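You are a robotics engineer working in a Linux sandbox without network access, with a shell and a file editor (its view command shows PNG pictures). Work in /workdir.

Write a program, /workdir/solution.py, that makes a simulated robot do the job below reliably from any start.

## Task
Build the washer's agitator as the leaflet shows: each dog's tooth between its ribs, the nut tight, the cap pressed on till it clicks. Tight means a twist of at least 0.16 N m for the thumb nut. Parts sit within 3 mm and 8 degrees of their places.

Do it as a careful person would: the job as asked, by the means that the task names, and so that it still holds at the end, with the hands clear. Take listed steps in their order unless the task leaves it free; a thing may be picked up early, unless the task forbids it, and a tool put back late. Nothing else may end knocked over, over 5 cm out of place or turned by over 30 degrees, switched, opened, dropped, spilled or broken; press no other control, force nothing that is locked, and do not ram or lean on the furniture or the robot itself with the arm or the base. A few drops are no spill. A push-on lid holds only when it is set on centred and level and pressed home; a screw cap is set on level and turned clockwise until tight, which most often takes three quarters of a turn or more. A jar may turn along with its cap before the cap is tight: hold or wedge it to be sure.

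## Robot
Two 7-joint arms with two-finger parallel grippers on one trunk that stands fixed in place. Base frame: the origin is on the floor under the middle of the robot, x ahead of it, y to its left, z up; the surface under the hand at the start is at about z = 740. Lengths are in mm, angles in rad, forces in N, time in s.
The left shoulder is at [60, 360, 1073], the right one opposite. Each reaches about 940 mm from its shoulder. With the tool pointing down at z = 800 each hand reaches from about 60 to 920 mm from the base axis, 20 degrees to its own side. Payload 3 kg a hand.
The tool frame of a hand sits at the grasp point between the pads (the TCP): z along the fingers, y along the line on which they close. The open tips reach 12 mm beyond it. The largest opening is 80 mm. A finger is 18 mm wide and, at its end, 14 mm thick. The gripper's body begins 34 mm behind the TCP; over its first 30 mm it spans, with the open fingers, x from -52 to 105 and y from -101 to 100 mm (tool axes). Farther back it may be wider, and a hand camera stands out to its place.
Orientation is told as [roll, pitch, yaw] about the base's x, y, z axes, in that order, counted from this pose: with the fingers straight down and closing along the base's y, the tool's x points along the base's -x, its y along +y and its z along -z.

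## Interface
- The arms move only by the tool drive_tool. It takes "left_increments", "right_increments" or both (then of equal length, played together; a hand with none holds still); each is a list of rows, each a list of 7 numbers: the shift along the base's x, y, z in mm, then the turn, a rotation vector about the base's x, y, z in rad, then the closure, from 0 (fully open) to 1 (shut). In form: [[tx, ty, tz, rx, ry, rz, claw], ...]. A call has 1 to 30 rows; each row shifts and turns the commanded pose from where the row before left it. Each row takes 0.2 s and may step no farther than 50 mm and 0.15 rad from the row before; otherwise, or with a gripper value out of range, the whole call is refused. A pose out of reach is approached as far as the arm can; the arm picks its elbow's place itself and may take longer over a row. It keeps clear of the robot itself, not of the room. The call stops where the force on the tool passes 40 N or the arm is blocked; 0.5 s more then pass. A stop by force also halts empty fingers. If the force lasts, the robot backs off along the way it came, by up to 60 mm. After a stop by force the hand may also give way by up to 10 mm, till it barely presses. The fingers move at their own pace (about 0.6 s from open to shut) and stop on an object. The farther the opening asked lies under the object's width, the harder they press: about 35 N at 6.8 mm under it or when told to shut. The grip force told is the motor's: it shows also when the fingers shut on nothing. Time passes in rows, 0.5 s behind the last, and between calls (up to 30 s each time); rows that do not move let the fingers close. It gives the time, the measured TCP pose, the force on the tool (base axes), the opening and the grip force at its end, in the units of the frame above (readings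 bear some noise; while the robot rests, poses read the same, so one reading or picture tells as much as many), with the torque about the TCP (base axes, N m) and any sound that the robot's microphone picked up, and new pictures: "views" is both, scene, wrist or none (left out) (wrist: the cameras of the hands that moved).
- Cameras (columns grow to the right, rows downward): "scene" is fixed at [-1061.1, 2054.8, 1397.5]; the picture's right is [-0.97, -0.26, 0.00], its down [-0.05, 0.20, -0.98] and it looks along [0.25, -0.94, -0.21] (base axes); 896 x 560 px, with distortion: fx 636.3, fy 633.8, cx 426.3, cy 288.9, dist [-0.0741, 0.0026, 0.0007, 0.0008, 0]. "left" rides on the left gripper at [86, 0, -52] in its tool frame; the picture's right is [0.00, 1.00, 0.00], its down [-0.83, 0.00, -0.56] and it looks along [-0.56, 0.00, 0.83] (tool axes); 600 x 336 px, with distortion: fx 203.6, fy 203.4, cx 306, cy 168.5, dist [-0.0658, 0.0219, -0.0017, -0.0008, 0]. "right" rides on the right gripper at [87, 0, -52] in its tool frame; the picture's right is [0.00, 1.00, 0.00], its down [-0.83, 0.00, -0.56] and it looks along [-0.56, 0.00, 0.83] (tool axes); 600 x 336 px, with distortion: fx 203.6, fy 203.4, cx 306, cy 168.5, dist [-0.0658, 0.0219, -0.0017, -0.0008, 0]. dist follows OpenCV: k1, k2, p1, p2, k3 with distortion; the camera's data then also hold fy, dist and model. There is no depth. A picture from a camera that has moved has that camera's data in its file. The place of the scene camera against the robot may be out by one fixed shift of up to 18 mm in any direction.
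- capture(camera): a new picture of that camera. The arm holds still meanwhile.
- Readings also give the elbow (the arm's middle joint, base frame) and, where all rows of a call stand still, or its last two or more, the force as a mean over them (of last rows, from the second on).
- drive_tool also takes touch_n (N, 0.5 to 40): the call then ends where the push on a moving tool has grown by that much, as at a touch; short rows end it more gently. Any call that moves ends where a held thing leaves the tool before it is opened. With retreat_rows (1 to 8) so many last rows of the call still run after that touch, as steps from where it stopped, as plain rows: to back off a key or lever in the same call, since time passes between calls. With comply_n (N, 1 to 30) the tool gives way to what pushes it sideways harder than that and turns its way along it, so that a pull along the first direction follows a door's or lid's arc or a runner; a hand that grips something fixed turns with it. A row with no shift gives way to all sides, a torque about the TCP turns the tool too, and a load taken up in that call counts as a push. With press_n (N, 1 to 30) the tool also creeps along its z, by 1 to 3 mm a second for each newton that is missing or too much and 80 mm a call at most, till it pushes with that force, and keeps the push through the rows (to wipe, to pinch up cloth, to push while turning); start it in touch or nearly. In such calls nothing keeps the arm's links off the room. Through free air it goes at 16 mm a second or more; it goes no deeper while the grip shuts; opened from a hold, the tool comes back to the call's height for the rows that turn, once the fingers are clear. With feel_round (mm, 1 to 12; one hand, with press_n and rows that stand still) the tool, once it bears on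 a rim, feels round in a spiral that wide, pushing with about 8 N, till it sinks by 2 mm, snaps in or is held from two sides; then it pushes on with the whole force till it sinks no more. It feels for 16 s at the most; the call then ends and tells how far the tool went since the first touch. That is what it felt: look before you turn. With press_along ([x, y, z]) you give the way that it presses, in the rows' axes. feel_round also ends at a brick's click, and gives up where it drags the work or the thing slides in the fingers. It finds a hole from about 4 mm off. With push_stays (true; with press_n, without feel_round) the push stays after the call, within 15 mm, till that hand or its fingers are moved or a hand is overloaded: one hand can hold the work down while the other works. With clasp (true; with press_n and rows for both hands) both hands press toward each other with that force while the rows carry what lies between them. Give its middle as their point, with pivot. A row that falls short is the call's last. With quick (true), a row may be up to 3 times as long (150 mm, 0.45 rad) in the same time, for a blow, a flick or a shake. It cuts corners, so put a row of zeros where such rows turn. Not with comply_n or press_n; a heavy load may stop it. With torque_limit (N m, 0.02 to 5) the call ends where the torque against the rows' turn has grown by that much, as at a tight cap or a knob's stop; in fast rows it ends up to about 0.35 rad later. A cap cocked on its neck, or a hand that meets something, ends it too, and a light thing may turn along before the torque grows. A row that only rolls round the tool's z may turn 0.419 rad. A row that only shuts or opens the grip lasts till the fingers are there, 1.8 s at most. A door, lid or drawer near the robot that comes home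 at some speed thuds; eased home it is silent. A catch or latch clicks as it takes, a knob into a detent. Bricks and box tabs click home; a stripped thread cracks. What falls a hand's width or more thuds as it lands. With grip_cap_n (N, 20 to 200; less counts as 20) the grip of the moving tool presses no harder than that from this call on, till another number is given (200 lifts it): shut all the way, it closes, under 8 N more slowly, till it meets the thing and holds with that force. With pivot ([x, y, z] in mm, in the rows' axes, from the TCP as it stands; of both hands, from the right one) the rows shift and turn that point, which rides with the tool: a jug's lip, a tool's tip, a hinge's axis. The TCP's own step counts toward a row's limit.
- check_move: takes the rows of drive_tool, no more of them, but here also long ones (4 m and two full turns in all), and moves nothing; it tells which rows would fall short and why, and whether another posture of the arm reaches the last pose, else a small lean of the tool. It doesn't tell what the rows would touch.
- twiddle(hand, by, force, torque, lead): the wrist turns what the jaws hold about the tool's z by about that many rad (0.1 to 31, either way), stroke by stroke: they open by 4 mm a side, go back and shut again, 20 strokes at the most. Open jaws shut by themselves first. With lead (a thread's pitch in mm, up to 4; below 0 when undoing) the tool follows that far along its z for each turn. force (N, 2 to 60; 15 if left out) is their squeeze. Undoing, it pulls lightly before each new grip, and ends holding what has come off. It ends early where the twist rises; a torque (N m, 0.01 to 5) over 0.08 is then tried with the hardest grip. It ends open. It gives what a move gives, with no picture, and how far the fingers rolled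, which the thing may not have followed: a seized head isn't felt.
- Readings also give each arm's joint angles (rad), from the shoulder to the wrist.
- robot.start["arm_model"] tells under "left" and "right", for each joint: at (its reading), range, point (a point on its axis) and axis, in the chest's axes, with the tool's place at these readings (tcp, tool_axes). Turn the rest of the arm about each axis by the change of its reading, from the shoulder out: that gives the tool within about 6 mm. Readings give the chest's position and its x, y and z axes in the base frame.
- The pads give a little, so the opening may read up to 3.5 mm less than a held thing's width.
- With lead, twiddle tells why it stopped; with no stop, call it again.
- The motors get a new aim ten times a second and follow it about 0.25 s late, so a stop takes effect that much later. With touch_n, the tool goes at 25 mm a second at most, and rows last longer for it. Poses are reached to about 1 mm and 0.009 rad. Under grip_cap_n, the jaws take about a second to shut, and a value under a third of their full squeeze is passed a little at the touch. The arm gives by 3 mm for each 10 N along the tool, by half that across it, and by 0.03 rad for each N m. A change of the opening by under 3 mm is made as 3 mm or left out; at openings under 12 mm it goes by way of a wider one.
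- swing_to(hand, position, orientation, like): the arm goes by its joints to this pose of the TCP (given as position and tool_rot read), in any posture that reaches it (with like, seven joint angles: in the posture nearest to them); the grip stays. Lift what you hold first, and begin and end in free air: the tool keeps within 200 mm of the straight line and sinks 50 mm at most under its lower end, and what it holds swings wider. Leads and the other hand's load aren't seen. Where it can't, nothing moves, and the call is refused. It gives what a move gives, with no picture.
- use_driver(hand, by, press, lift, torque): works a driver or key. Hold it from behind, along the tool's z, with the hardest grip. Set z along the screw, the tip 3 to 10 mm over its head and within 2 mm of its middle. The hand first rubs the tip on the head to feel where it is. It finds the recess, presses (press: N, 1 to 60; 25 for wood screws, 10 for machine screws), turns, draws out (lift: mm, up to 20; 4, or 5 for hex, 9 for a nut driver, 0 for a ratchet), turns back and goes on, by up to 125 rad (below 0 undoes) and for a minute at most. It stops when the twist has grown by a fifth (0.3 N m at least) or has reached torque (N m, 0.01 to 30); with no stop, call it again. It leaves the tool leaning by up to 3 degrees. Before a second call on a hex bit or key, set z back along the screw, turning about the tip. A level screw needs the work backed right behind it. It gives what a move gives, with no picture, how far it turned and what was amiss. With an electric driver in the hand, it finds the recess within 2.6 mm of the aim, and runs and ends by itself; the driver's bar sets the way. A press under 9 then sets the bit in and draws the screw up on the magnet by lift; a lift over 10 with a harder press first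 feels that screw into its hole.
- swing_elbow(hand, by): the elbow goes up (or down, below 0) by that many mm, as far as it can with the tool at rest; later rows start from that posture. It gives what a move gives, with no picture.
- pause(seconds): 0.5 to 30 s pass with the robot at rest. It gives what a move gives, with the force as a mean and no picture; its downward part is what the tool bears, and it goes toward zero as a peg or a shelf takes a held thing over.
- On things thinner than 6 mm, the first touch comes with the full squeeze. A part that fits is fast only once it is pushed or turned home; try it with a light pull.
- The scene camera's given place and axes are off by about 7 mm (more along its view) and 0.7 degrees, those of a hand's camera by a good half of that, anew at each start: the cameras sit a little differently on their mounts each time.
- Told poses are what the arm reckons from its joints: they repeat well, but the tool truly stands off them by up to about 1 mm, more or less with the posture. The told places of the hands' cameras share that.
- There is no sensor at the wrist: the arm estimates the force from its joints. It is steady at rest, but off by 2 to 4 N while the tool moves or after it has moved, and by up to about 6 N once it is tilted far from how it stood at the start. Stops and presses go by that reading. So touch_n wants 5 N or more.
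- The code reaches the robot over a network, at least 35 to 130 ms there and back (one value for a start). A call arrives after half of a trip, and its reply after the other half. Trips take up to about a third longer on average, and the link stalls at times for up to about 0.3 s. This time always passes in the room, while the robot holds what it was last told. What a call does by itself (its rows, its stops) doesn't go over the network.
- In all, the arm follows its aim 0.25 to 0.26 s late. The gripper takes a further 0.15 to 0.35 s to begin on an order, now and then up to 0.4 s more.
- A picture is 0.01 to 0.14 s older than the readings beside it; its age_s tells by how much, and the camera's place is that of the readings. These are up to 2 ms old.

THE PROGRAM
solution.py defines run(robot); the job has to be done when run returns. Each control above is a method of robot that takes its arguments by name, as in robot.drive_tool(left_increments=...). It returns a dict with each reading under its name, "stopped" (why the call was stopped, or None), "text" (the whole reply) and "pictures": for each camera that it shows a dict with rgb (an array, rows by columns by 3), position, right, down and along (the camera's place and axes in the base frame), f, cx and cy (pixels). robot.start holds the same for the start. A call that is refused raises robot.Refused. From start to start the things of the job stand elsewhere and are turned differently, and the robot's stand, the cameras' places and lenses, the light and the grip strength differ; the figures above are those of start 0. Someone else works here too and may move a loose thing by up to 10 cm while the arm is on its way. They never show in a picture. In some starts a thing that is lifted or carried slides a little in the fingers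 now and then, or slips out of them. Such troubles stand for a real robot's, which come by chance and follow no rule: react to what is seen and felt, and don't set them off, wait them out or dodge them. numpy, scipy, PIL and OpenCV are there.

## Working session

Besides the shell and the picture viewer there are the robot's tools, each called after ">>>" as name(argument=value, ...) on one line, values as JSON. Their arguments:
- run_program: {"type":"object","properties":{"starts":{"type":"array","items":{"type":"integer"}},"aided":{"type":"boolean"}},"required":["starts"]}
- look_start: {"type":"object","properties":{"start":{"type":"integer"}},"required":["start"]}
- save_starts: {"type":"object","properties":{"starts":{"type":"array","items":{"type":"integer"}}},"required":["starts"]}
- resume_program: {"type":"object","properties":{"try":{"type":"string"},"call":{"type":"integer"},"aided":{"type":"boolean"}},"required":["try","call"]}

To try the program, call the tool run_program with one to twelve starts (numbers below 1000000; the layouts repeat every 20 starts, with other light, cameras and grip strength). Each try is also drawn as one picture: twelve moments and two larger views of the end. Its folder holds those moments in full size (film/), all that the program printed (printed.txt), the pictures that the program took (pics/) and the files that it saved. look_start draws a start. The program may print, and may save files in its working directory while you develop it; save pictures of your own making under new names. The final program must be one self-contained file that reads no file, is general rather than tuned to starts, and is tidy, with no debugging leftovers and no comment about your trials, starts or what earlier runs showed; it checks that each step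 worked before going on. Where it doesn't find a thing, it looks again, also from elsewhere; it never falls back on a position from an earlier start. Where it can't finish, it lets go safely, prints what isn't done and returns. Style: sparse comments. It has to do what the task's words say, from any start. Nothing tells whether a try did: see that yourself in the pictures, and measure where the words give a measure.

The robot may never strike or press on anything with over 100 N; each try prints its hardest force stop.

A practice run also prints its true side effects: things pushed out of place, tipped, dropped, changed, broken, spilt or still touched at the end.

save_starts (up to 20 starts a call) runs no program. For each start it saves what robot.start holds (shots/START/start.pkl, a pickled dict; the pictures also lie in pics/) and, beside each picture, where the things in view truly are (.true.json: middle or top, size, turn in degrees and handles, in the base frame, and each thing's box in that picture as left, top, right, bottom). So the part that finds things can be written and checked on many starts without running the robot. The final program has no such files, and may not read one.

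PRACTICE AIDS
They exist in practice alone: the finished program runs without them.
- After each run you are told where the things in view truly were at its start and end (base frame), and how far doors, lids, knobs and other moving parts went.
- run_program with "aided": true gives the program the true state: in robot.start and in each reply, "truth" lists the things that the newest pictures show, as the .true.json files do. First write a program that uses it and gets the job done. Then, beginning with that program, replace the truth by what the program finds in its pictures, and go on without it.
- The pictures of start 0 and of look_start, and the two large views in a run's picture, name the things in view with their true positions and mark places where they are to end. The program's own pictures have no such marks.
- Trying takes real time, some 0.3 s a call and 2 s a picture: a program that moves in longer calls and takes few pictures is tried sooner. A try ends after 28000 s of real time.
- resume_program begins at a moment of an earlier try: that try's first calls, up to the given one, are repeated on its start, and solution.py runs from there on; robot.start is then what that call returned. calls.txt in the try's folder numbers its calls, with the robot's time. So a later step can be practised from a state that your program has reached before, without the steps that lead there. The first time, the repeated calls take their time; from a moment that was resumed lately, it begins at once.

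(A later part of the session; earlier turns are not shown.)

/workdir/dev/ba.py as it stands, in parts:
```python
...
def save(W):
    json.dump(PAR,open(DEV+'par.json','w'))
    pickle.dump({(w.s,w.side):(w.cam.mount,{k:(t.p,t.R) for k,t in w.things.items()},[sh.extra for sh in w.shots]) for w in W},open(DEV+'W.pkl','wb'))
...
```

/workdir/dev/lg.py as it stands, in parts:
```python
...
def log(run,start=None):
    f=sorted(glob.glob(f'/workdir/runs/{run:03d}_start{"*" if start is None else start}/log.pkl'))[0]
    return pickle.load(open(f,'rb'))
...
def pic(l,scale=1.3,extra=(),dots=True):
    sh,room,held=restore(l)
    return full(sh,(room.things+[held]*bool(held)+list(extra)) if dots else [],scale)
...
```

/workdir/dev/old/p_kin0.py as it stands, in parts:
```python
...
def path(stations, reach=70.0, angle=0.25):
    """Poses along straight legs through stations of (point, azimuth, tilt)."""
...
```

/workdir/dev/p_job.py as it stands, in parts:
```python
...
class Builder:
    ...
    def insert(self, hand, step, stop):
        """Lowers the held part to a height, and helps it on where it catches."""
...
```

```bash
cd /workdir/dev; sed -n 1,290p p_job.py
```

```text
# ---------------------------------------------------------------- the job

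@dataclass(eq=False)
class Step:
    """How a kind of part is held, and where it belongs on its host.

    The tool takes it at the hold, leaning by the tilt, with the part turned by facing. The assembly is
    sighted from so far aside. The hand stops short of the seat where the rest is left to other means.
    """
    kind: Kind
    seats: list
    symmetry: int
    hold: tuple
    width: float
    opening: float
    tilt: float = 0.0
    aside: float = 0.0
    short: float = 0.0
    facing: float = 0.0
    host: Kind = BASE

    @property
    def grip(self):
        return Thing(self.kind, np.zeros(3), spin(self.facing)).relative(*pose_of(np.array([*self.hold, 0, self.tilt])))

    def turns(self, R):
        return R @ spin(np.arange(self.symmetry) * 2 * math.pi / self.symmetry)

    def twist(self, part, other):
        """By how much a part is turned against another pose of it, in as far as that can be seen."""
        return wrap(part.yaw - other.yaw, 2 * math.pi / self.symmetry) if self.symmetry < ROUND else 0.0

    def leeway(self, shift, tip, yaw):
        return np.r_[np.resize(shift, 3), np.resize(tip, 2), yaw * (self.symmetry < ROUND)]


def across(width, *heights, count=12):
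    """Clasps across a round part. A clasp is a point between the pads, the line that they close on, and their gap."""
    return [(UP * height, heading(k * 2 * math.pi / count), width) for height in heights for k in range(count)]


def on_shaft(height):
    return [(UP * height, np.eye(3))]


ROUND = 12
PINS = [(30 * heading(a) + 6 * UP, spin(a + QUARTER)) for a in (np.arange(4) + 0.5) * QUARTER]
DOGS = Step(DOG, PINS, 1, (-2, 6, 22.4), 24.2, 42, tilt=rad(20), facing=QUARTER, host=CAM)
STEPS = [Step(RING, on_shaft(79), ROUND, (2.5, 0, 16), 46.5, 66, tilt=rad(44), short=14),
         Step(CAM, on_shaft(88), 4, (2.5, 0, 22.6), 28.8, 48, tilt=rad(44), aside=70),
         DOGS,
         Step(AUGER, on_shaft(75), ROUND, (0, 0, 100), 54.3, 72, aside=70),
         Step(BEARING, on_shaft(180), ROUND, (0, 0, 13.5), 30.8, 48),
         Step(NUT, on_shaft(188), ROUND, (0, 0, 14.5), 30.1, 46, short=8.4),
         Step(CAP, on_shaft(172), ROUND, (0, 0, 32), 56.4, 76, short=1.4)]
CLASPS = {RING: across(46.5, 4.8), CAM: across(28.8, 13, count=4), AUGER: across(54.3, 97.7), BEARING: across(30.8, 4.3),
          NUT: across(30.1, 7.8), CAP: across(56.4, 12, 28),
          DOG: [(np.array([x, 0, 9]), side * line, width) for x, line, width in zip((6, 0, 6), np.eye(3), (24.2, 12.5, 17.5)) for side in (-1, 1)]}
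SIGHT_BIAS = 1.5
NUT_PITCH = 1.25
NUT_TORQUE = 0.25
FINE = (5, 3, 2, 1.5, 1.5)
CLOSELY = (10, 7, 25)
ROUND_ABOUT = ((0, 10), (-90, 10), (90, 10), (180, 10))


def part_of(assembly, kind):
    return next(part for part in assembly.parts if part.kind is kind)


def seated(step, assembly, seat):
    """The step's part as it would sit on a seat of the assembly."""
    host = part_of(assembly, step.host)
    return Thing(step.kind, host.world(seat[0]), host.R @ seat[1])


class Builder:
    def __init__(self, robot):
        self.robot = robot
        self.hands = [Hand(robot, "left"), Hand(robot, "right")]
        self.room = Room()
        self.clue = None
        self.jolted = False

    @property
    def base(self):
        return self.room.all(BASE)[0]

    @property
    def holder(self):
        return next((hand for hand in self.hands if hand.grip), None)

    def call(self, side):
        """The hand on that side (left: positive), with the other one out of its way."""
        hand, other = self.hands if side > 0 else self.hands[::-1]
        other.park(self.room)
        return hand

    # ------------------------------------------------------------ looking

    def views(self, hand, at, distance, directions):
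        """Shots of a point from those of the directions (azimuth and tilt, in degrees) that the arm can take."""
        options = np.array(list(itertools.product((0, -0.35, 0.35, -0.7, 0.7), (0, 60))))
        for azimuth, tilt in directions:
            stations = [vantage(at, distance + farther, rad(azimuth) + aside, rad(tilt)) for aside, farther in options]
            routes = np.array([[station, no_lower(station, HOVER + 22)] for station in stations])
            clear = self.room.clearance(routes, hand_points(80)) > 25
            try:
                hand.begin(routes[clear], self.room, abs(options[clear]) @ [0.1, 0.002])
            except NoWay:
                note('no view', at, azimuth, tilt)
                continue
            yield hand.look()

    def survey(self, side):
        """Finds the base, learns from it how the hand's camera is mounted, then finds the rest."""
        hand = self.call(side)
        for x, y in ((520, 120), (450, 0), (580, -60)):
            for wide in self.views(hand, np.array([x, side * y, TABLE]), 470, [(0, 34)]):
                if BASE not in [thing.kind for thing in self.room.update(wide, (TRAY, BASE))]:
                    continue
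                shots = list(self.views(hand, self.base.p + UP * 115, 260, ((0, 34), (0, 0), (-90, 0), (-90, 34), (90, 34), (90, 0))))
                if len(shots) >= 4 and calibrate(shots, self.base, self.room.all(TRAY)):
                    hand.camera.doubt = 0.7
                    self.base.p[2] = TABLE
                    self.room.place_leaflet([wide, *shots])
                    self.room.update(wide, LOOSE)
                    return
                hand.camera.mount[:] = 0
        raise Upset("the base is not found")

    def renew(self, hand, shot, kinds):
        """Brings what is known of these kinds up to date, and gives the things that the shot shows."""
        if not hand.grip:
            return self.room.update(shot, kinds)
        return Room(self.room.things + [hand.held()]).update(shot, [kind for kind in kinds if kind is not hand.grip.kind])

    def examine(self, kind, spot):
        """Looks at a spot from all round, and gives the part there, if any."""
        shots = list(self.views(self.call(spot[1]), spot, 170 + kind.shape.reach, ROUND_ABOUT))
        for spot in self.room.hints(shots, kind, spot, 20 + kind.shape.reach)[:len(shots) > 1]:
            part = self.room.locate(shots, kind, spot)
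            note('examine', spot, part, part and part.R[2])
            if part and kind.reversible and part.R[2, 2] < 0:
                part.put(part.world(2 * UP * kind.shape.middle), part.R * [1, -1, -1])
            if part and part.R[2, 2] > math.cos(rad(5)) and abs(part.p[2] - self.room.floor(part.p)) < 3:
                self.room.things.append(self.room.upright(part))
            return part

    def find(self, kind):
        """A loose part of the kind. One that is missing comes first: it is looked for all over, and may lie in any pose."""
        if not self.room.missing(kind):
            return self.room.all(kind)[0]
        clue = np.array([500, 250 if kind in (RING, CAM, DOG) else -250]) if self.clue is None else self.clue[:2]
        places = sorted(itertools.product((430, 630), (-430, -220, 0, 220, 440)), key=lambda place: np.linalg.norm(place - clue))
        for x, y in [clue, *places]:
            at = np.array([x, y, TABLE])
            shots = list(self.views(self.call(y), at, 340, ((0, 20), (-90, 20), (90, 20))))
            for shot in shots:
                self.room.update(shot, [other for other in (TRAY, *LOOSE) if other is not kind])
            note('hunt', at, self)
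            for spot in self.room.hints(shots, kind, at, 250):
                part = self.examine(kind, spot)
                if part:
                    return part
        raise GiveUp("the %s is not found" % kind.name)

    def sight(self, shots, step, part):
        """The assembly with the step's host just where these shots show it."""
        assembly = self.base.copy()
        fit(shots, [part_of(assembly, step.host)], [3, 3, 3, 0.002, 0.002, 0.04], FINE, [assembly, part])
        return assembly

    def sight_held(self, hand, step, shot):
        """The part in the hand, which may have slid, turned or tipped in the fingers."""
        axes = spin(hand.station[3])

        def fitted(yaw, leeway, reaches):
            part = hand.held()
            fit([shot], [part.put(part.p, spin(yaw) @ part.R)], leeway, reaches, self.room.things, axes)
            return part

        yaws = (0, -0.13, 0.13, -0.26, 0.26) if step.symmetry < ROUND else (0,)
        level = max((fitted(yaw, step.leeway(3, 0.005, 0.05), FINE) for yaw in yaws), key=shot.match)
        tipped = fitted(step.twist(level, hand.held()), step.leeway(6, (0.005, 0.15), 0.05), (10, 8, *FINE))
        gain = shot.match(tipped) - shot.match(level)
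        part = tipped if gain > 0.1 or gain > 0.01 and abs(turn_of(tipped.R @ level.R.T) @ axes[:, 1]) > rad(3) else level
        note('inhand', hand, level, shot.match(level), hand.held().local(level.p), 'tipped', tipped, gain, math.degrees(turn_of(tipped.R @ level.R.T) @ axes[:, 1]), part is tipped)
        if not shot.shows(part, leniency=0.08):
            raise Upset("the %s does not sit right in the fingers" % step.kind.name)
        hand.hold(part)

    # ------------------------------------------------------------ picking up

    def seats(self, step):
        """The free seats for the step's part, as poses in its host's frame, turned every way that fits."""
        host = part_of(self.base, step.host)
        taken = [host.local(rider.p) for rider in host.riders if rider.kind is step.kind]
        return [(p, turned) for p, R in step.seats if all(np.linalg.norm(p - other) > 10 for other in taken) for turned in step.turns(R)]

    def descent(self, step, grip, part):
        """The stations from which the assembly is sighted, above the seated part's place and at it."""
        goal = carrying(grip, part.p, part.R)
        above = raised(goal, HOVER - part.p[2])
        return np.array([above + np.r_[step.aside * heading(goal[3]), 0, 0], above, goal])

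    def descents(self, step, grip):
        """For each free seat, the descent to it and how cramped that is for the hand."""
        descents = np.array([self.descent(step, grip, seated(step, self.base, seat)) for seat in self.seats(step)])
        return descents, np.maximum(25 - self.room.without(self.base).clearance(descents, hand_points(step.opening)), 0) / 25

    def approach(self, hand, step, part):
        """Goes above a part, turned so that the arm can also take it to a seat; gives the part's axes as it is to be held,
        or None where it cannot be taken in the usual way."""
        turns = step.turns(part.R)
        grasps = np.array([carrying(step.grip, part.p, R) for R in turns])
        picks = np.stack([raised(grasps, 130), grasps, raised(grasps, HOVER - part.p[2])], 1)
        clear = self.room.without(part).clearance(picks[:, :2], hand_points(step.opening, CLOSELY))
        costs, usable = np.maximum(12 - clear, 0) / 40, np.flatnonzero(clear > 1)
        routes, owner, totals = [], [], []
        for k, (descent, cramp), whole in itertools.product(usable, zip(*self.descents(step, step.grip)), (-1, 0, 1)):
            swivel = wrap(descent[0, 3] - grasps[k, 3]) + whole * 2 * math.pi
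            if abs(swivel) < max(1.3, 5.5 / step.symmetry ** 0.6):
                routes.append(np.vstack([picks[k], descent + [0, 0, 0, grasps[k, 3] + swivel - descent[0, 3], 0]]))
                owner.append(k)
                totals.append(costs[k] + cramp)
        with contextlib.suppress(NoWay):
            return turns[owner[hand.begin(routes, self.room, totals)]]
        note('pick only')
        with contextlib.suppress(NoWay):
            return turns[usable[hand.begin(picks[usable], self.room, costs[usable])]]

    def pick(self, hand, step, part, R):
        hand.closure = 1 - step.opening / 80
        for above, kinds in ((35, LOOSE), (22, [step.kind])):
            was = part.copy()
            if part not in self.room.update(hand.look(), kinds):
                self.room = self.room.without(part)
                raise Upset("the %s is not where it was" % step.kind.name, was.p)
            if np.linalg.norm(part.p - was.p) > 12 or abs(step.twist(part, was)) > 0.3:
                raise Upset("the %s has been moved" % step.kind.name)
            R = R @ spin(step.twist(part, was))
            grasp = carrying(step.grip, part.put(part.p, R).p, R)
            hand.settle(raised(grasp, above))
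        note('pregrasp', hand, part)
        self.grasp(hand, part, grasp, step.width)
        hand.grip.p[1] = step.grip.p[1]

    def grasp(self, hand, part, station, width):
        """Goes down on a part from just above it and shuts the fingers."""
        self.room = self.room.without(part)
        for _ in range(2):
            if hand.p[2] > station[2] + 2:
                hand.lower(station[2], 8, 5)
        if hand.p[2] > station[2] + 2:
            raise Upset("the fingers meet something at the %s" % part.kind.name, part.p)
        hand.jaws(0)
        if abs(hand.gap - width) > 2.5:
            raise Upset("the grip on the %s is not right" % part.kind.name, part.p)
        hand.hold(part)

    def headroom(self, part, stations, width):
        """How far above each of the stations the hand, coming down on a part, gets near something."""
        opened, shut = hand_points(width + 12, CLOSELY), hand_points(width, CLOSELY)
        swept, least = np.vstack([opened, shut[shut[:, 2] > -14]]), np.zeros(len(stations))
        for height in (*np.arange(0, 15, 1.5), 20, 27, 35, 50):
            points = placed(swept, raised(stations, height))
            clear = np.minimum(self.room.distance(points), points[..., 2] - self.room.floor(points)).min(1)
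            least[np.minimum(clear, Room([part]).distance(points[:, :len(opened)]).min(1) - 1.5) < 0.7] = height + 1.5
        return least

    def grasps(self, part):
        """Stations at which the fingers can take a part however it lies, each with its gap and cost, the best first."""
        R = part.R @ spin(math.atan2(part.R[2, 1], part.R[2, 0]) * (len(part.kind.yaws) == 1))
        options = []
        for point, line, width in CLASPS[part.kind]:
            line = R @ line
            if abs(line[2]) > (0.6 if part.kind is DOG else 0.2):
                continue
            azimuth = math.atan2(-line[0], line[1])
            stations = np.array([[*part.world(point) + shift * heading(azimuth), azimuth, tilt]
                                 for tilt in LEANS[LEANS > rad(-30)][1::2] for shift in (0, -3, 3, -6, 6)])
            for station, height in zip(stations, self.headroom(part, stations, width)):
                station = raised(station, height)
                grip = part.relative(*pose_of(station))
                x, _, depth = grip.world(point)
                if abs(x) < 8 and depth < 10.5:
                    amiss = setting(grip, width + 12)[2]
```

```bash
cd /workdir/dev; sed -n 290,540p p_job.py
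```

```text
                    amiss = setting(grip, width + 12)[2]
                    options.append([*station, width, 0.2 * amiss + 0.6 * max(amiss - 0.25, 0) + abs(line[2]) / 2 + 0.02 * math.hypot(x, depth)])
        options = np.reshape(sorted(options, key=lambda option: option[6]), (-1, 7))
        return options[np.sort(np.unique(options[:, 3:5], axis=0, return_index=True)[1])][:60]

    def rescue(self, hand, part):
        """Takes a part that has toppled or lies awkwardly, and sets it down on a free spot."""
        self.room, self.clue = self.room.without(part), part.p
        options = self.grasps(part)
        note('grasps', len(options))
        if not len(options):
            raise Upset("there is no room for the fingers at the %s" % part.kind.name)
        routes = np.stack([raised(options[:, :5], 130), options[:, :5]], 1)
        *station, width, cost = options[hand.begin(routes, Room(self.room.things + [part]), options[:, 6])]
        note('rescue', np.array(station[:3]), np.degrees(station[3:]), width, cost, options[0, 6])
        hand.closure = 1 - (width + 12) / 80
        hand.settle(raised(np.array(station), 30), 25)
        hand.lower(station[2] + 2, 8, 5)
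        hand.lower(station[2] - 2, 6, 1)
        note('down', hand, hand.p[2] - station[2])
        hand.move(raised(hand.aim, 1))
        self.grasp(hand, part, station, width)
        hand.rise()
        self.put_down(hand)

    def put_down(self, hand):
        """Sets the held part on a free spot, as nearly upright as the hand can."""
        part, opening = hand.grip, hand.gap + 12
        tilt, height, amiss = setting(part, opening)
        spots = np.array([(x, hand.chain.side * y, TABLE + 8) for x in range(420, 641, 20) for y in range(0, 441, 20)])
        merit = np.minimum(self.room.distance(spots) - part.shape.reach, 70) - 0.06 * np.linalg.norm((spots - [500, hand.chain.side * 220, 0])[:, :2], axis=1)
        routes, costs = [], []
        for _ in range(3):
            spot = spots[merit.argmax()]
            for azimuth in np.arange(12) * math.pi / 6:
                goal = np.array([*spot[:2], self.room.floor(spot) + height, azimuth, tilt])
                goal[:2] -= (pose_of(goal)[1] @ part.world(part.shape.middle))[:2]
                routes.append([raised(goal, 110), goal])
                costs.append(-merit.max() / 200)
            merit[np.linalg.norm(spots - spot, axis=1) < 70] = -np.inf
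        routes, points = np.array(routes), np.vstack([hand_points(opening), part.corners[::3]])
        chosen = routes[hand.begin(routes, self.room, costs + (20 - self.room.clearance(routes, points)).clip(0) / 15)]
        self.renew(hand, hand.look(), LOOSE)
        if self.room.clearance(chosen[None], points)[0] < 3:
            raise Upset("there is no room to set the %s down" % part.kind.name)
        hand.move(raised(hand.aim, -98), step=20)
        hand.lower(chosen[1, 2] - 2, 6, 2)
        self.clue = hand.held().p
        note('put_down', hand, math.degrees(tilt), amiss, hand.p[2] - chosen[1, 2])
        hand.jaws(opening)
        hand.move(raised(hand.aim, 40), step=10)
        hand.rise()

    # ------------------------------------------------------------ mounting

    def aim(self, hand, step, seat, shot):
        """The descent that seats the held part, by where a shot shows the seat."""
        part = seated(step, self.sight([shot], step, hand.held()), seat)
        part.p[2] = seated(step, self.base, seat).p[2] + SIGHT_BIAS
        descent = self.descent(step, hand.grip, part)
        descent[:, 3] = hand.aim[3] + wrap(descent[:, 3] - hand.aim[3])
        note('aim', hand, part_of(self.sight([shot], step, hand.held()), step.host), (descent[0] - hand.station)[:2], math.degrees(descent[0, 3] - hand.aim[3]))
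        return descent

    def line_up(self, hand, step, seat):
        """Sights the held part against the assembly and goes just above the seat; gives the station that seats it."""
        for _ in range(4):
            shot = hand.look()
            self.sight_held(hand, step, shot)
            if not self.renew(hand, shot, [BASE]):
                raise Upset("the base is not where it was")
            sighting, above, goal = self.aim(hand, step, seat, shot)
            if np.linalg.norm(sighting[:2] - hand.p[:2]) < 8:
                break
            hand.move(sighting)
        else:
            raise Upset("the %s cannot be lined up" % step.kind.name)
        hand.move(above)
        if step.host is CAM:
            hand.settle(raised(goal, 15), 20)
            goal = self.aim(hand, step, seat, hand.look())[2]
        hand.settle(raised(goal, 14 if step.host is CAM else STUD_TOP + 4 - TABLE - seat[0][2]), 20)
        return goal

    def insert(self, hand, step, stop):
        """Lowers the held part to a height, and helps it on where it catches."""
        deepest = stop - (0 if step.kind is RING else 5)
        for push in (lambda: hand.lower(deepest, 7, 2 if step.kind is DOG else 4), lambda: hand.lower(deepest, 8, 2),
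                     lambda: hand.press(12), lambda: hand.press(12, feel_round=4)):
            push()
            note('push', hand, hand.p[2] - stop)
            if hand.p[2] < stop + 2:
                return
        if hand.p[2] > stop + 4.5:
            raise Upset("the %s does not go on" % step.kind.name)

    def tighten(self, hand, step, seat_height):
        """Screws the nut down from the stud's tip; if it has slid in the fingers, they take it anew."""
        square = np.r_[hand.held().p + step.hold, hand.aim[3], 0]
        if np.linalg.norm((square[:3] - hand.p) * [1, 1, 0.5]) > 2.5 or abs(hand.aim[4]) > rad(2):
            note('recentre', square[:3] - hand.p, math.degrees(hand.aim[4]))
            seat_height += square[2] - hand.p[2]
            hand.jaws(step.opening)
            hand.settle(square)
        for _ in range(5):
            tight = hand.twiddle(20, NUT_PITCH, NUT_TORQUE)
            note('twiddle', hand, hand.p[2] - seat_height, hand.stopped)
            if tight or hand.p[2] < seat_height - 3:
                break
        if not tight or hand.p[2] > seat_height + 4:
            raise GiveUp("the thumb nut does not get tight on its seat")

    def click_on(self, hand, clicks):
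        for push in (lambda: hand.press(20), lambda: hand.press(30), lambda: hand.lower(hand.aim[2] - 15, 36, 1)):
            if hand.clicks == clicks:
                push()
                note('click', hand, hand.clicks - clicks)
        if hand.clicks == clicks:
            raise GiveUp("the cap does not click")

    def mount(self, hand, step):
        descents, cramp = self.descents(step, hand.grip)
        seat = self.seats(step)[hand.begin(descents, self.room, cramp)]
        goal, clicks = self.line_up(hand, step, seat), hand.clicks
        self.insert(hand, step, goal[2] + step.short)
        if step.kind is NUT:
            self.tighten(hand, step, goal[2])
        if step.kind is CAP:
            self.click_on(hand, clicks)
        hand.jaws(step.width + (8 if step.kind is DOG else 12))
        if step.kind in (NUT, CAP):
            self.count_in(step, seat)
        hand.move(raised(hand.aim, 35), step=10)
        near = hand.look()
        hand.rise()
        if step.kind not in (NUT, CAP) and not self.check([near, hand.look()], step, seat):
            raise Upset("the %s does not sit on its seat" % step.kind.name, self.base.p)

    def count_in(self, step, seat):
        part_of(self.base, step.host).riders.append(seated(step, self.base, seat if step.kind is DOG else (seat[0], np.eye(3))))

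    def check(self, shots, step, seat):
        """Whether the shots show the step's part on a seat; if so, it counts to the assembly from now on."""
        assembly = self.sight(shots, step, seated(step, self.base, seat))
        due = seated(step, assembly, seat)
        part = due.copy()
        fit(shots, [part], step.leeway((0.5, 0.5, 4), 0.03, 0.2), (8, *FINE), [assembly])
        shown = [shot.shows(part, [assembly], 0.05) for shot in shots]
        clearest = sorted(shot.match(part, [assembly]) for shot in shots)[-2:]
        sits = (abs(part.p[2] - due.p[2]) < 3 and abs(step.twist(part, due)) < rad(8) and part.R[2, 2] > math.cos(rad(5))
                and np.mean(clearest) > 0.5 and (True in shown or False not in shown))
        note('check', part, part_of(assembly, step.host), due.local(part.p), math.degrees(step.twist(part, due)), math.degrees(math.acos(part.R[2, 2])), np.mean(clearest), shown, sits)
        if sits:
            self.count_in(step, seat)
        return sits

    # ------------------------------------------------------------ the whole

    def free_hands(self):
        """Draws the hands back, finds the base again, and puts down what is held."""
        for hand in self.hands:
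            hand.aim = hand.station if hand.stopped else hand.aim
            if hand.closure == 1 and not hand.grip:
                hand.jaws(hand.gap + 12)
            hand.rise()
        for base in self.room.all(BASE):
            hand = self.holder or self.call(base.p[1])
            for shot in self.views(hand, base.p, 450, ((0, 34), (-90, 20), (90, 20))):
                if self.renew(hand, shot, [BASE]):
                    break
        if self.holder:
            self.put_down(self.holder)

    def review(self, step):
        """Looks at the assembly from all round, and counts in just those of the step's parts that sit on their seats."""
        host = part_of(self.base, step.host)
        at = host.world(step.seats[0][0] * UP)
        shots = list(self.views(self.call(at[1]), at, 240, ROUND_ABOUT))
        if len(shots) > 1:
            host.riders = [rider for rider in host.riders if rider.kind is not step.kind]
            for seat in self.seats(step)[::step.symmetry]:
                self.check(shots, step, seat)

    def recover(self, step):
        """Starts afresh after an upset. A part lost over the assembly may have dropped on to its seat, or jolted the dogs."""
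        self.free_hands()
        if self.room.missing(step.kind) and self.clue is not None and np.linalg.norm((self.clue - self.base.p)[:2]) < 120:
            self.jolted = step.kind is AUGER
            if step.kind not in (NUT, CAP):
                self.review(step)

    def advance(self, step, side):
        """Mounts a part, or makes it ready to be picked up."""
        part = self.find(step.kind)
        if part in self.room.things and self.jolted and step.kind is AUGER:
            self.jolted = False
            return self.review(DOGS)
        hand = self.call(side * part.p[1])
        R = self.approach(hand, step, part) if part in self.room.things else None
        if R is None:
            return self.rescue(hand, part)
        self.pick(hand, step, part, R)
        self.mount(hand, step)
        self.clue = None

    def undone(self):
        fitted = [part.kind for base in self.room.all(BASE) for part in base.parts]
        return [step for step in STEPS if fitted.count(step.kind) < len(step.seats)]

    def assemble(self):
        attempts, trouble, side = collections.Counter(), None, 1
        while self.undone():
            step = self.undone()[0]
            attempts[step] += 1
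            if attempts[step] > 16 + 4 * len(step.seats):
                raise GiveUp(trouble or "the %s does not stay upright" % step.kind.name)
            try:
                if trouble:
                    self.recover(step)
                else:
                    self.advance(step, side)
                    side = 1
                trouble = None
            except Upset as upset:
                note('UPSET', upset)
                trouble, self.clue = upset, self.clue if upset.clue is None else upset.clue
                side = -side if isinstance(upset, NoWay) else 1

    def build(self):
        try:
            for side in (1, -1):
                self.survey(side)
            note('surveyed', self)
            self.assemble()
        except (GiveUp, Upset, self.robot.Refused) as reason:
            print("Stopped: %s. Not done: %s." % (reason, ", ".join(step.kind.name for step in self.undone())))
        for _ in range(3):
            try:
                if self.undone():
                    self.free_hands()
                for hand in self.hands:
                    hand.park(self.room)
                return
            except (Upset, self.robot.Refused) as reason:
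                print("On clearing the hands: %s." % reason)


def run(robot):
    Builder(robot).build()
```

```bash
cd /workdir; grep -n -B8 -A12 "UPSET" runs/032_start9/notes.txt | grep -v TEXT | cut -c1-260 | head -80; ls runs/032_start9; ls runs/032_start9/pics | head -50 | tr '\n' ' '
```

```text
11-170 #23 check cam err[-0.7 -0.9  1.5 -0.5] base err[-0.9 -0.8  0.4 -0.1] [-0.1 -0.2  1.1] -0.42 0.50 0.77 [True, True] True
12-184 #25 pregrasp l[456.7 255.9 789. ] az-77 g40.6 dog err[ 0.9 -2.   0.   0. ]
13-192 #26 inhand l[490.1 -82.8 984.5] az32 g24.1 dog err[-1.4 -1.1  2.6 -1.1] 0.85 [-0.6  2.   2.4] tipped dog err[-1.2 -1.   2.  -0.7] 0.02 0.96 False
14-192 #26 aim l[490.1 -82.8 984.5] az32 g24.1 cam err[-0.6 -1.2  0.7 -0.1] [1.3 1.4] 1.27
15-196 #27 aim l[491.6 -81.5 871. ] az33 g24.1 cam err[-0.7 -0.7  1.5 -0.2] [-0.3  0.6] -0.17
16-203 #27 push l[491.4 -80.9 856.3] az32 g24.1 0.88
17-209 #29 check dog err[-0.8 -1.1  2.1 -0.7] cam err[-0.3 -1.4  1.5 -0.1] [-0.1  0.2  0.5] 0.48 0.39 0.76 [None, True] True
18-222 #31 pregrasp l[460.4 178.  788.6] az-102 g42.3 dog err[18.4 54.9  0.  -4.4]
19:225 #31 UPSET the grip on the dog is not right
20-256 #35 hunt [454.5 177.8 740. ] tray[548. 227.] tray[ 572. -400.] base[ 469. -103.] cap[ 499. -462.] nut[ 473. -384.] bear[ 501. -321.] dog[525. 181.] dog[521. 257.] leaf[778.  12.] auge[ 632. -400.]
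21-281 #39 examine [440.8 120.3 752.4] dog err[ 0.3 -1.1  1.2  0. ] [-0. -0.  1.]
22-298 #41 pregrasp l[442.8 122.6 788.6] az-98 g42.0 dog err[ 0.4 -1.6  0.   0.4]
23-306 #42 inhand l[ 488.4 -123.8  984.1] az-59 g24.1 dog err[-0.3 -0.   3.  -0.7] 0.84 [0.  1.6 3.3] tipped dog err[-0.3  0.   2.9 -0.6] -0.00 0.36 False
24-306 #42 aim l[ 488.4 -123.8  984.1] az-59 g24.1 cam err[-0.1 -1.3  2.1  0.1] [1.9 0.3] 0.73
25-313 #43 aim l[ 490.  -123.5  869.7] az-58 g24.1 cam err[ 0.2 -1.1  1.9 -0.1] [0.5 0.1] -0.24
26-320 #43 push l[ 490.5 -123.3  856.2] az-59 g24.1 1.59
27-325 #45 check dog err[-0.4 -1.3  2.3  0.6] cam err[-0.3 -0.8  1.8 -0.1] [-0.1 -0.1  0.5] -0.33 0.63 0.79 [None, True] True
28-339 #47 pregrasp l[528.6 185.2 788.6] az-67 g42.0 dog err[ 0.  -1.4  0.  -0.2]
29-347 #48 inhand l[ 447.5 -122.3  983.9] az-149 g24.1 dog err[ 0.6 -1.1  2.7 -0.5] 0.81 [0.6 1.6 3. ] tipped dog err[ 0.5 -1.2  2.2 -0.2] 0.02 1.47 False
30-347 #48 aim l[ 447.5 -122.3  983.9] az-149 g24.1 cam err[-0.4 -0.9  2.2 -0. ] [-0.1  0.2] 1.60
31-354 #49 aim l[ 447.9 -121.9  869.4] az-148 g24.1 cam err[-0.  -1.3  2.1 -0. ] [-0.1 -0.5] 0.01
calls.txt
film
film.png
log.pkl
notes.txt
pics
printed.txt
solution.py
000_left.json 000_left.png 000_right.json 000_right.png 000_scene.json 000_scene.png 005_left.json 005_left.png 010_left.json 010_left.png 013_left.json 013_left.png 017_left.json 017_left.png 020_left.json 020_left.png 024_left.json 024_left.png 027_left.json 027_left.png 034_right.json 034_right.png 037_right.json 037_right.png 041_right.json 041_right.png 044_right.json 044_right.png 048_right.json 048_right.png 052_right.json 052_right.png 055_right.json 055_right.png 063_left.json 063_left.png 069_left.json 069_left.png 076_left.json 076_left.png 087_left.json 087_left.png 089_left.json 089_left.png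 093_left.json 093_left.png 097_left.json 097_left.png 105_left.json 105_left.png 
```

```bash
cd /workdir/dev; cat lg.py ed.py sm.py
```

```text
from dv import *
exec(open(DEV+'p_hand.py').read()); exec(open(DEV+'p_job.py').read())
def note(*a): pass
KNAME={k.name:k for k in KINDS}
def log(run,start=None):
    f=sorted(glob.glob(f'/workdir/runs/{run:03d}_start{"*" if start is None else start}/log.pkl'))[0]
    return pickle.load(open(f,'rb'))
def restore(l):
    cam=Camera(); cam.mount=l['mount'].copy(); cam.wood=l['wood']; cam.doubt=0.7 if l['mount'].any() else 7
    sh=shot(l,cam); things=[]
    for parts in l['room']:
        T=[Thing(KNAME[n],p,R) for n,p,R in parts]; T[0].riders=[t for t in T[1:] if t.kind is not DOG]; things.append(T[0])
        for t in T[1:]:
            if t.kind is DOG: part_of(T[0],CAM).riders.append(t)
    held=l['grip'] and Thing(KNAME[l['grip'][0]],l['tcp']+l['R']@l['grip'][1],l['R']@l['grip'][2])
    return sh,Room(things),held
def pic(l,scale=1.3,extra=(),dots=True):
    sh,room,held=restore(l)
    return full(sh,(room.things+[held]*bool(held)+list(extra)) if dots else [],scale)
from am import AM
class Fake:
    Refused=KeyError
    def __init__(s,l):
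        e=Rotation.from_matrix(l['R']@DOWNWARD).as_euler('xyz')
        s.start={'arm_model':AM,'chest position':[0,0,1073.],'text':'','stopped':None}
        for k in('left','right'): s.start.update({k+'_position':l['tcp'],k+'_tool_rot':e,k+'_finger_gap':l['gap'],k+'_wrist_force':[0,0,0],k+'_joint angles':l['q']})
    def check_move(s,**k): return {'text':'ok'}
def builder(l):
    b=Builder(Fake(l)); sh,b.room,held=restore(l); h=b.hands[l['side']=='right']; h.camera=sh.camera; h.closure=1-l['gap']/80
    if held: h.hold(held); h.closure=1
    return b,h
def terms(c,q,room):
    p,R,points,J=c.forward(q); elbow,wrist=points[:,3],points[:,5]
    links=np.stack([p-140*R[...,2],points[:,6],wrist,(3*wrist+elbow)/4,(wrist+elbow)/2],1)
    return dict(q=q[0],lim=np.minimum(q-c.low,c.high-q).min(),sv=np.linalg.svd(J,compute_uv=False)[0,-1].round(2),elbow=elbow[0].round(),links=room.distance(links)[0].round())
def sub(f,a,b):
    s=open(f).read(); assert s.count(a)==1,(f,a,s.count(a)); open(f,'w').write(s.replace(a,b))
def block(f,a,b,new):
    s=open(f).read(); assert s.count(a)==1,(f,a,s.count(a)); i=s.index(a); j=s.index(b,i+len(a)) if b else len(s); open(f,'w').write(s[:i]+new+s[j:])
import sys,glob,re,numpy as np,collections
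for f in sorted(glob.glob('/workdir/runs/%s_*/notes.txt'%sys.argv[1])):
    L=open(f).read().split('\n'); out=[]; kind=None; n=0
    for l in L:
        w=l.split()
        if len(w)<3: continue
        if w[2]=='inhand':
            kind=re.search(r'g[\d.]+ (\w+)',l)[1]; n=0
            if l.endswith('True'): out.append('%s tipped %s'%(kind,w[-2]))
            sl=np.array(re.search(r'\d\.\d\d \[([^\]]*)\]',l)[1].split(),float)
            if np.linalg.norm(sl)>3.8: out.append('%s slid %s'%(kind,sl))
        if w[2]=='push':
            n+=1
            if float(w[-1])>2: out.append('%s push%d %s'%(kind,n,w[-1]))
        if w[2]=='twiddle': out.append('tw %s %s'%(re.search(r'g[\d.]+ (\S+)',l)[1],'T' if 'rose to the torque' in l else l[-50:]))
        if w[2]=='click': out.append('ck'+w[-1])
        if w[2]=='check' and l.endswith('False'): out.append('checkF')
        if w[2]=='swing' and 'held' in l: out.append('swingheld')
        if w[2]=='TEXT' and not re.search('snap|click|torque|touch|pressed|sank|turned',l): out.append(l[l.index('['):][:60])
    print(f.split('/')[-2][9:],'; '.join(out))
```

```bash
cd /workdir/dev; export OMP_NUM_THREADS=1 OPENBLAS_NUM_THREADS=1; cat > /tmp/v.py <<'E'
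import sys; sys.path.insert(0,'/workdir/dev')
from lg import *
L=log(32,9)
ims=[pic(L[i],1.2,dots=(i==32)) for i in (30,31)]
im=np.hstack(ims)
from PIL import Image
Image.fromarray(im).save('/tmp/a.png')
for i in (29,30,31,32): print(i,L[i]['t'],[(t['name'],t['centre']) for t in L[i]['truth'] if 'dog' in t['name']])
E
python /tmp/v.py
```

```text
29 209.2 [('ratchet dog', [493.0, -80.0, 843.0]), ('ratchet dog', [460.0, 178.0, 753.0]), ('ratchet dog', [526.0, 257.0, 753.0]), ('ratchet dog', [530.0, 185.0, 753.0])]
30 215.2 [('ratchet dog', [493.0, -80.0, 843.0]), ('ratchet dog', [460.0, 178.0, 753.0]), ('ratchet dog', [526.0, 257.0, 753.0]), ('ratchet dog', [530.0, 185.0, 753.0])]
31 217.6 [('ratchet dog', [493.0, -80.0, 843.0]), ('ratchet dog', [460.0, 178.0, 753.0]), ('ratchet dog', [526.0, 257.0, 753.0]), ('ratchet dog', [530.0, 185.0, 753.0])]
32 236.7 [('ratchet dog', [493.0, -80.0, 843.0]), ('ratchet dog', [442.0, 122.0, 753.0]), ('ratchet dog', [526.0, 257.0, 753.0]), ('ratchet dog', [530.0, 185.0, 753.0])]
```

View /tmp/a.png

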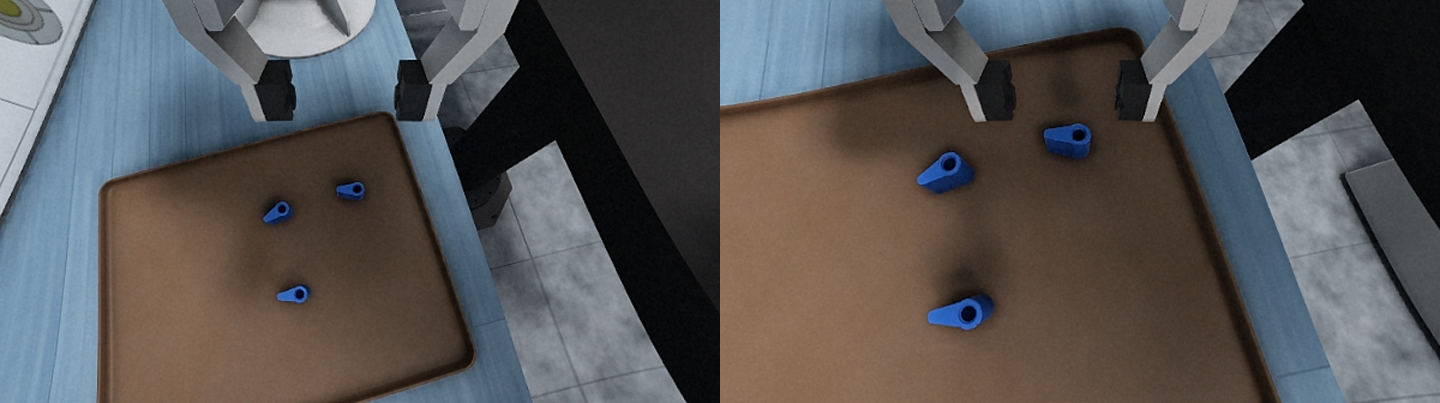

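```bash
cd /workdir/dev; mkdir -p old4; cp p_*.py old4/; python -m black --version; python -m ruff --version; python -m pyflakes --version; python -m flake8 --version; python -m yapf --version;  python -m autopep8 --version; for f in p_kin p_shape p_shot p_room p_hand p_job; do echo $f $(grep -v '^ *note(' $f.py | awk 'length>120' | wc -l); done; grep -n -B6 -A6 "UPSET" ../runs/029_start28/notes.txt | cut -c1-220 | head -40
```

```text
p_kin 2
p_shape 12
p_shot 7
p_room 11
p_hand 6
p_job 17
1-70 #13 surveyed tray[492. 320.] tray[ 511. -255.] base[483.  40.] auge[ 572. -254.] cam[572. 358.] cap[ 442. -324.] ring[571. 252.] nut[ 411. -247.] bear[ 436. -180.] dog[400. 363.] dog[470. 355.] dog[462. 279.] dog[39
2:97 #15 UPSET the thrust ring is not where it was
3-117 #19 hunt [570.5 249.9 740. ] tray[493. 318.] tray[ 511. -256.] base[483.  37.] auge[ 572. -254.] cam[572. 356.] cap[ 442. -324.] nut[ 411. -247.] bear[ 436. -179.] dog[400. 359.] dog[470. 352.] dog[462. 277.] dog[3
4-144 #23 examine [565.3 253.3 744. ] ring err[ 0.7 -0.3 -0.2  0. ] [-0. -0.  1.]
5-165 #25 pregrasp l[572.3 252.  782.4] az61 g65.9 ring err[ 1.1 -0.4  0.   0. ]
6-172 #26 inhand l[484.8  39.2 977.9] az65 g46.6 ring err[0.4 0.  0.4 0. ] 0.85 [-0.4 -1.   0.5] tipped ring err[0.4 0.1 0.3 0. ] 0.00 -0.52 False
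7-172 #26 aim l[484.8  39.2 977.9] az65 g46.6 base err[ 1.3 -0.6  0.2  0.2] [-0.1  1.3] 0.08
8-183 #26 push l[485.1  40.4 850.9] az65 g46.2 0.89
--
15-236 #35 pregrasp l[406.4 359.6 787.9] az-83 g40.7 dog err[ 0.7 -0.5  0.   3. ]
16-243 #36 inhand l[508.7  24.7 983.9] az-40 g24.1 dog err[ 0.7 -0.8  1.2  0.3] 0.71 [0.1 0.5 1.6] tipped dog err[ 1.2 -1.1 -0.3 -0.6] 0.07 2.15 False
17-243 #36 aim l[508.7  24.7 983.9] az-40 g24.1 cam err[ 0.9  0.2  0.9 -0.3] [-0.   0.1] 2.23
18-250 #37 aim l[508.6  24.9 871.1] az-37 g24.1 cam err[ 1.2 -0.2  1.5 -0.2] [ 0.4 -0.4] 0.10
19-255 #37 push l[509.3  23.7 856.3] az-38 g24.1 0.15
20-260 #39 check dog err[ 1.  -0.2  1.1  1.8] cam err[ 0.1 -0.3  1.4  0.1] [-0.2 -0.2 -0.3] 0.66 0.50 0.75 [None, True] True
21:270 #41 UPSET the dog has been moved
22-291 #44 pregrasp l[401.6 401.8 787.9] az-105 g42.2 dog err[ 0.1 -0.5  0.   1.7]
23-298 #45 inhand l[471.1  12.3 984.6] az-130 g24.1 dog err[ 1.2 -0.6  1.2 -0.4] 0.65 [1.2 1.  1.5] tipped dog err[ 0.7 -1.  -0.4 -0.6] 0.10 2.91 False
24-298 #45 aim l[471.1  12.3 984.6] az-130 g24.1 cam err[ 0.9 -0.3  1.1 -0.5] [-1.2  0.5] 0.91
25-302 #46 aim l[470.   12.5 871.5] az-129 g24.1 cam err[ 0.2 -0.7  1.3  0.1] [-0.5 -0.2] 0.58
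26-307 #46 push l[469.2  11.5 856.5] az-128 g24.1 -0.37
27-313 #48 check dog err[1.1 0.4 1.9 0.8] cam err[1.1 0.1 1.3 0. ] [-0.3 -0.1  0.5] 0.71 0.67 0.74 [None, True] True
28-322 #50 pregrasp l[467.7 279.2 788.6] az-74 g42.2 dog err[ 0.6 -1.2  0.   1.7]
29-328 #50 TEXT ['heard: thud', 'stopped in row 16 (left hand): the held thing left the tool; the commanded pose is now the measured one']
30:328 #50 UPSET the dog has slipped out of the fingers
31-329 #50 TEXT ['heard: thud']
32-353 #55 check dog err[-3.2 41.5 -2.  74.5] cam err[0.7 0.1 0.  0.2] [-0.2  0.1 -2. ] -15.76 0.77 0.31 [False, False, None, False] False
33-353 #55 check dog err[  -2.7   42.3   -3.4 -103.6] cam err[0.7 0.1 0.  0.2] [ 0.   0.1 -3.4] -13.81 0.41 0.37 [False, False, False, False] False
34-371 #58 hunt [488.4 135.5 740. ] tray[493. 319.] tray[ 513. -258.] base[484.  37.] auge[ 572. -255.] cap[ 443. -324.] nut[ 412. -247.] bear[ 436. -181.] dog[393. 283.] leaf[723. -94.]
35-387 #61 hunt [430. 220. 740.] tray[493. 318.] tray[ 513. -259.] base[483.  36.] auge[ 572. -254.] cap[ 443. -324.] nut[ 412. -248.] bear[ 436. -180.] dog[393. 283.] leaf[723. -94.]
36-406 #64 hunt [430.   0. 740.] tray[493. 321.] tray[ 513. -255.] base[483.  38.] auge[ 573. -255.] cap[ 443. -325.] nut[ 412. -248.] bear[ 436. -180.] dog[393. 283.] leaf[723. -94.]
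python3.13: No module named black
python3.13: No module named ruff
python3.13: No module named pyflakes
python3.13: No module named flake8
python3.13: No module named yapf
python3.13: No module named autopep8
```

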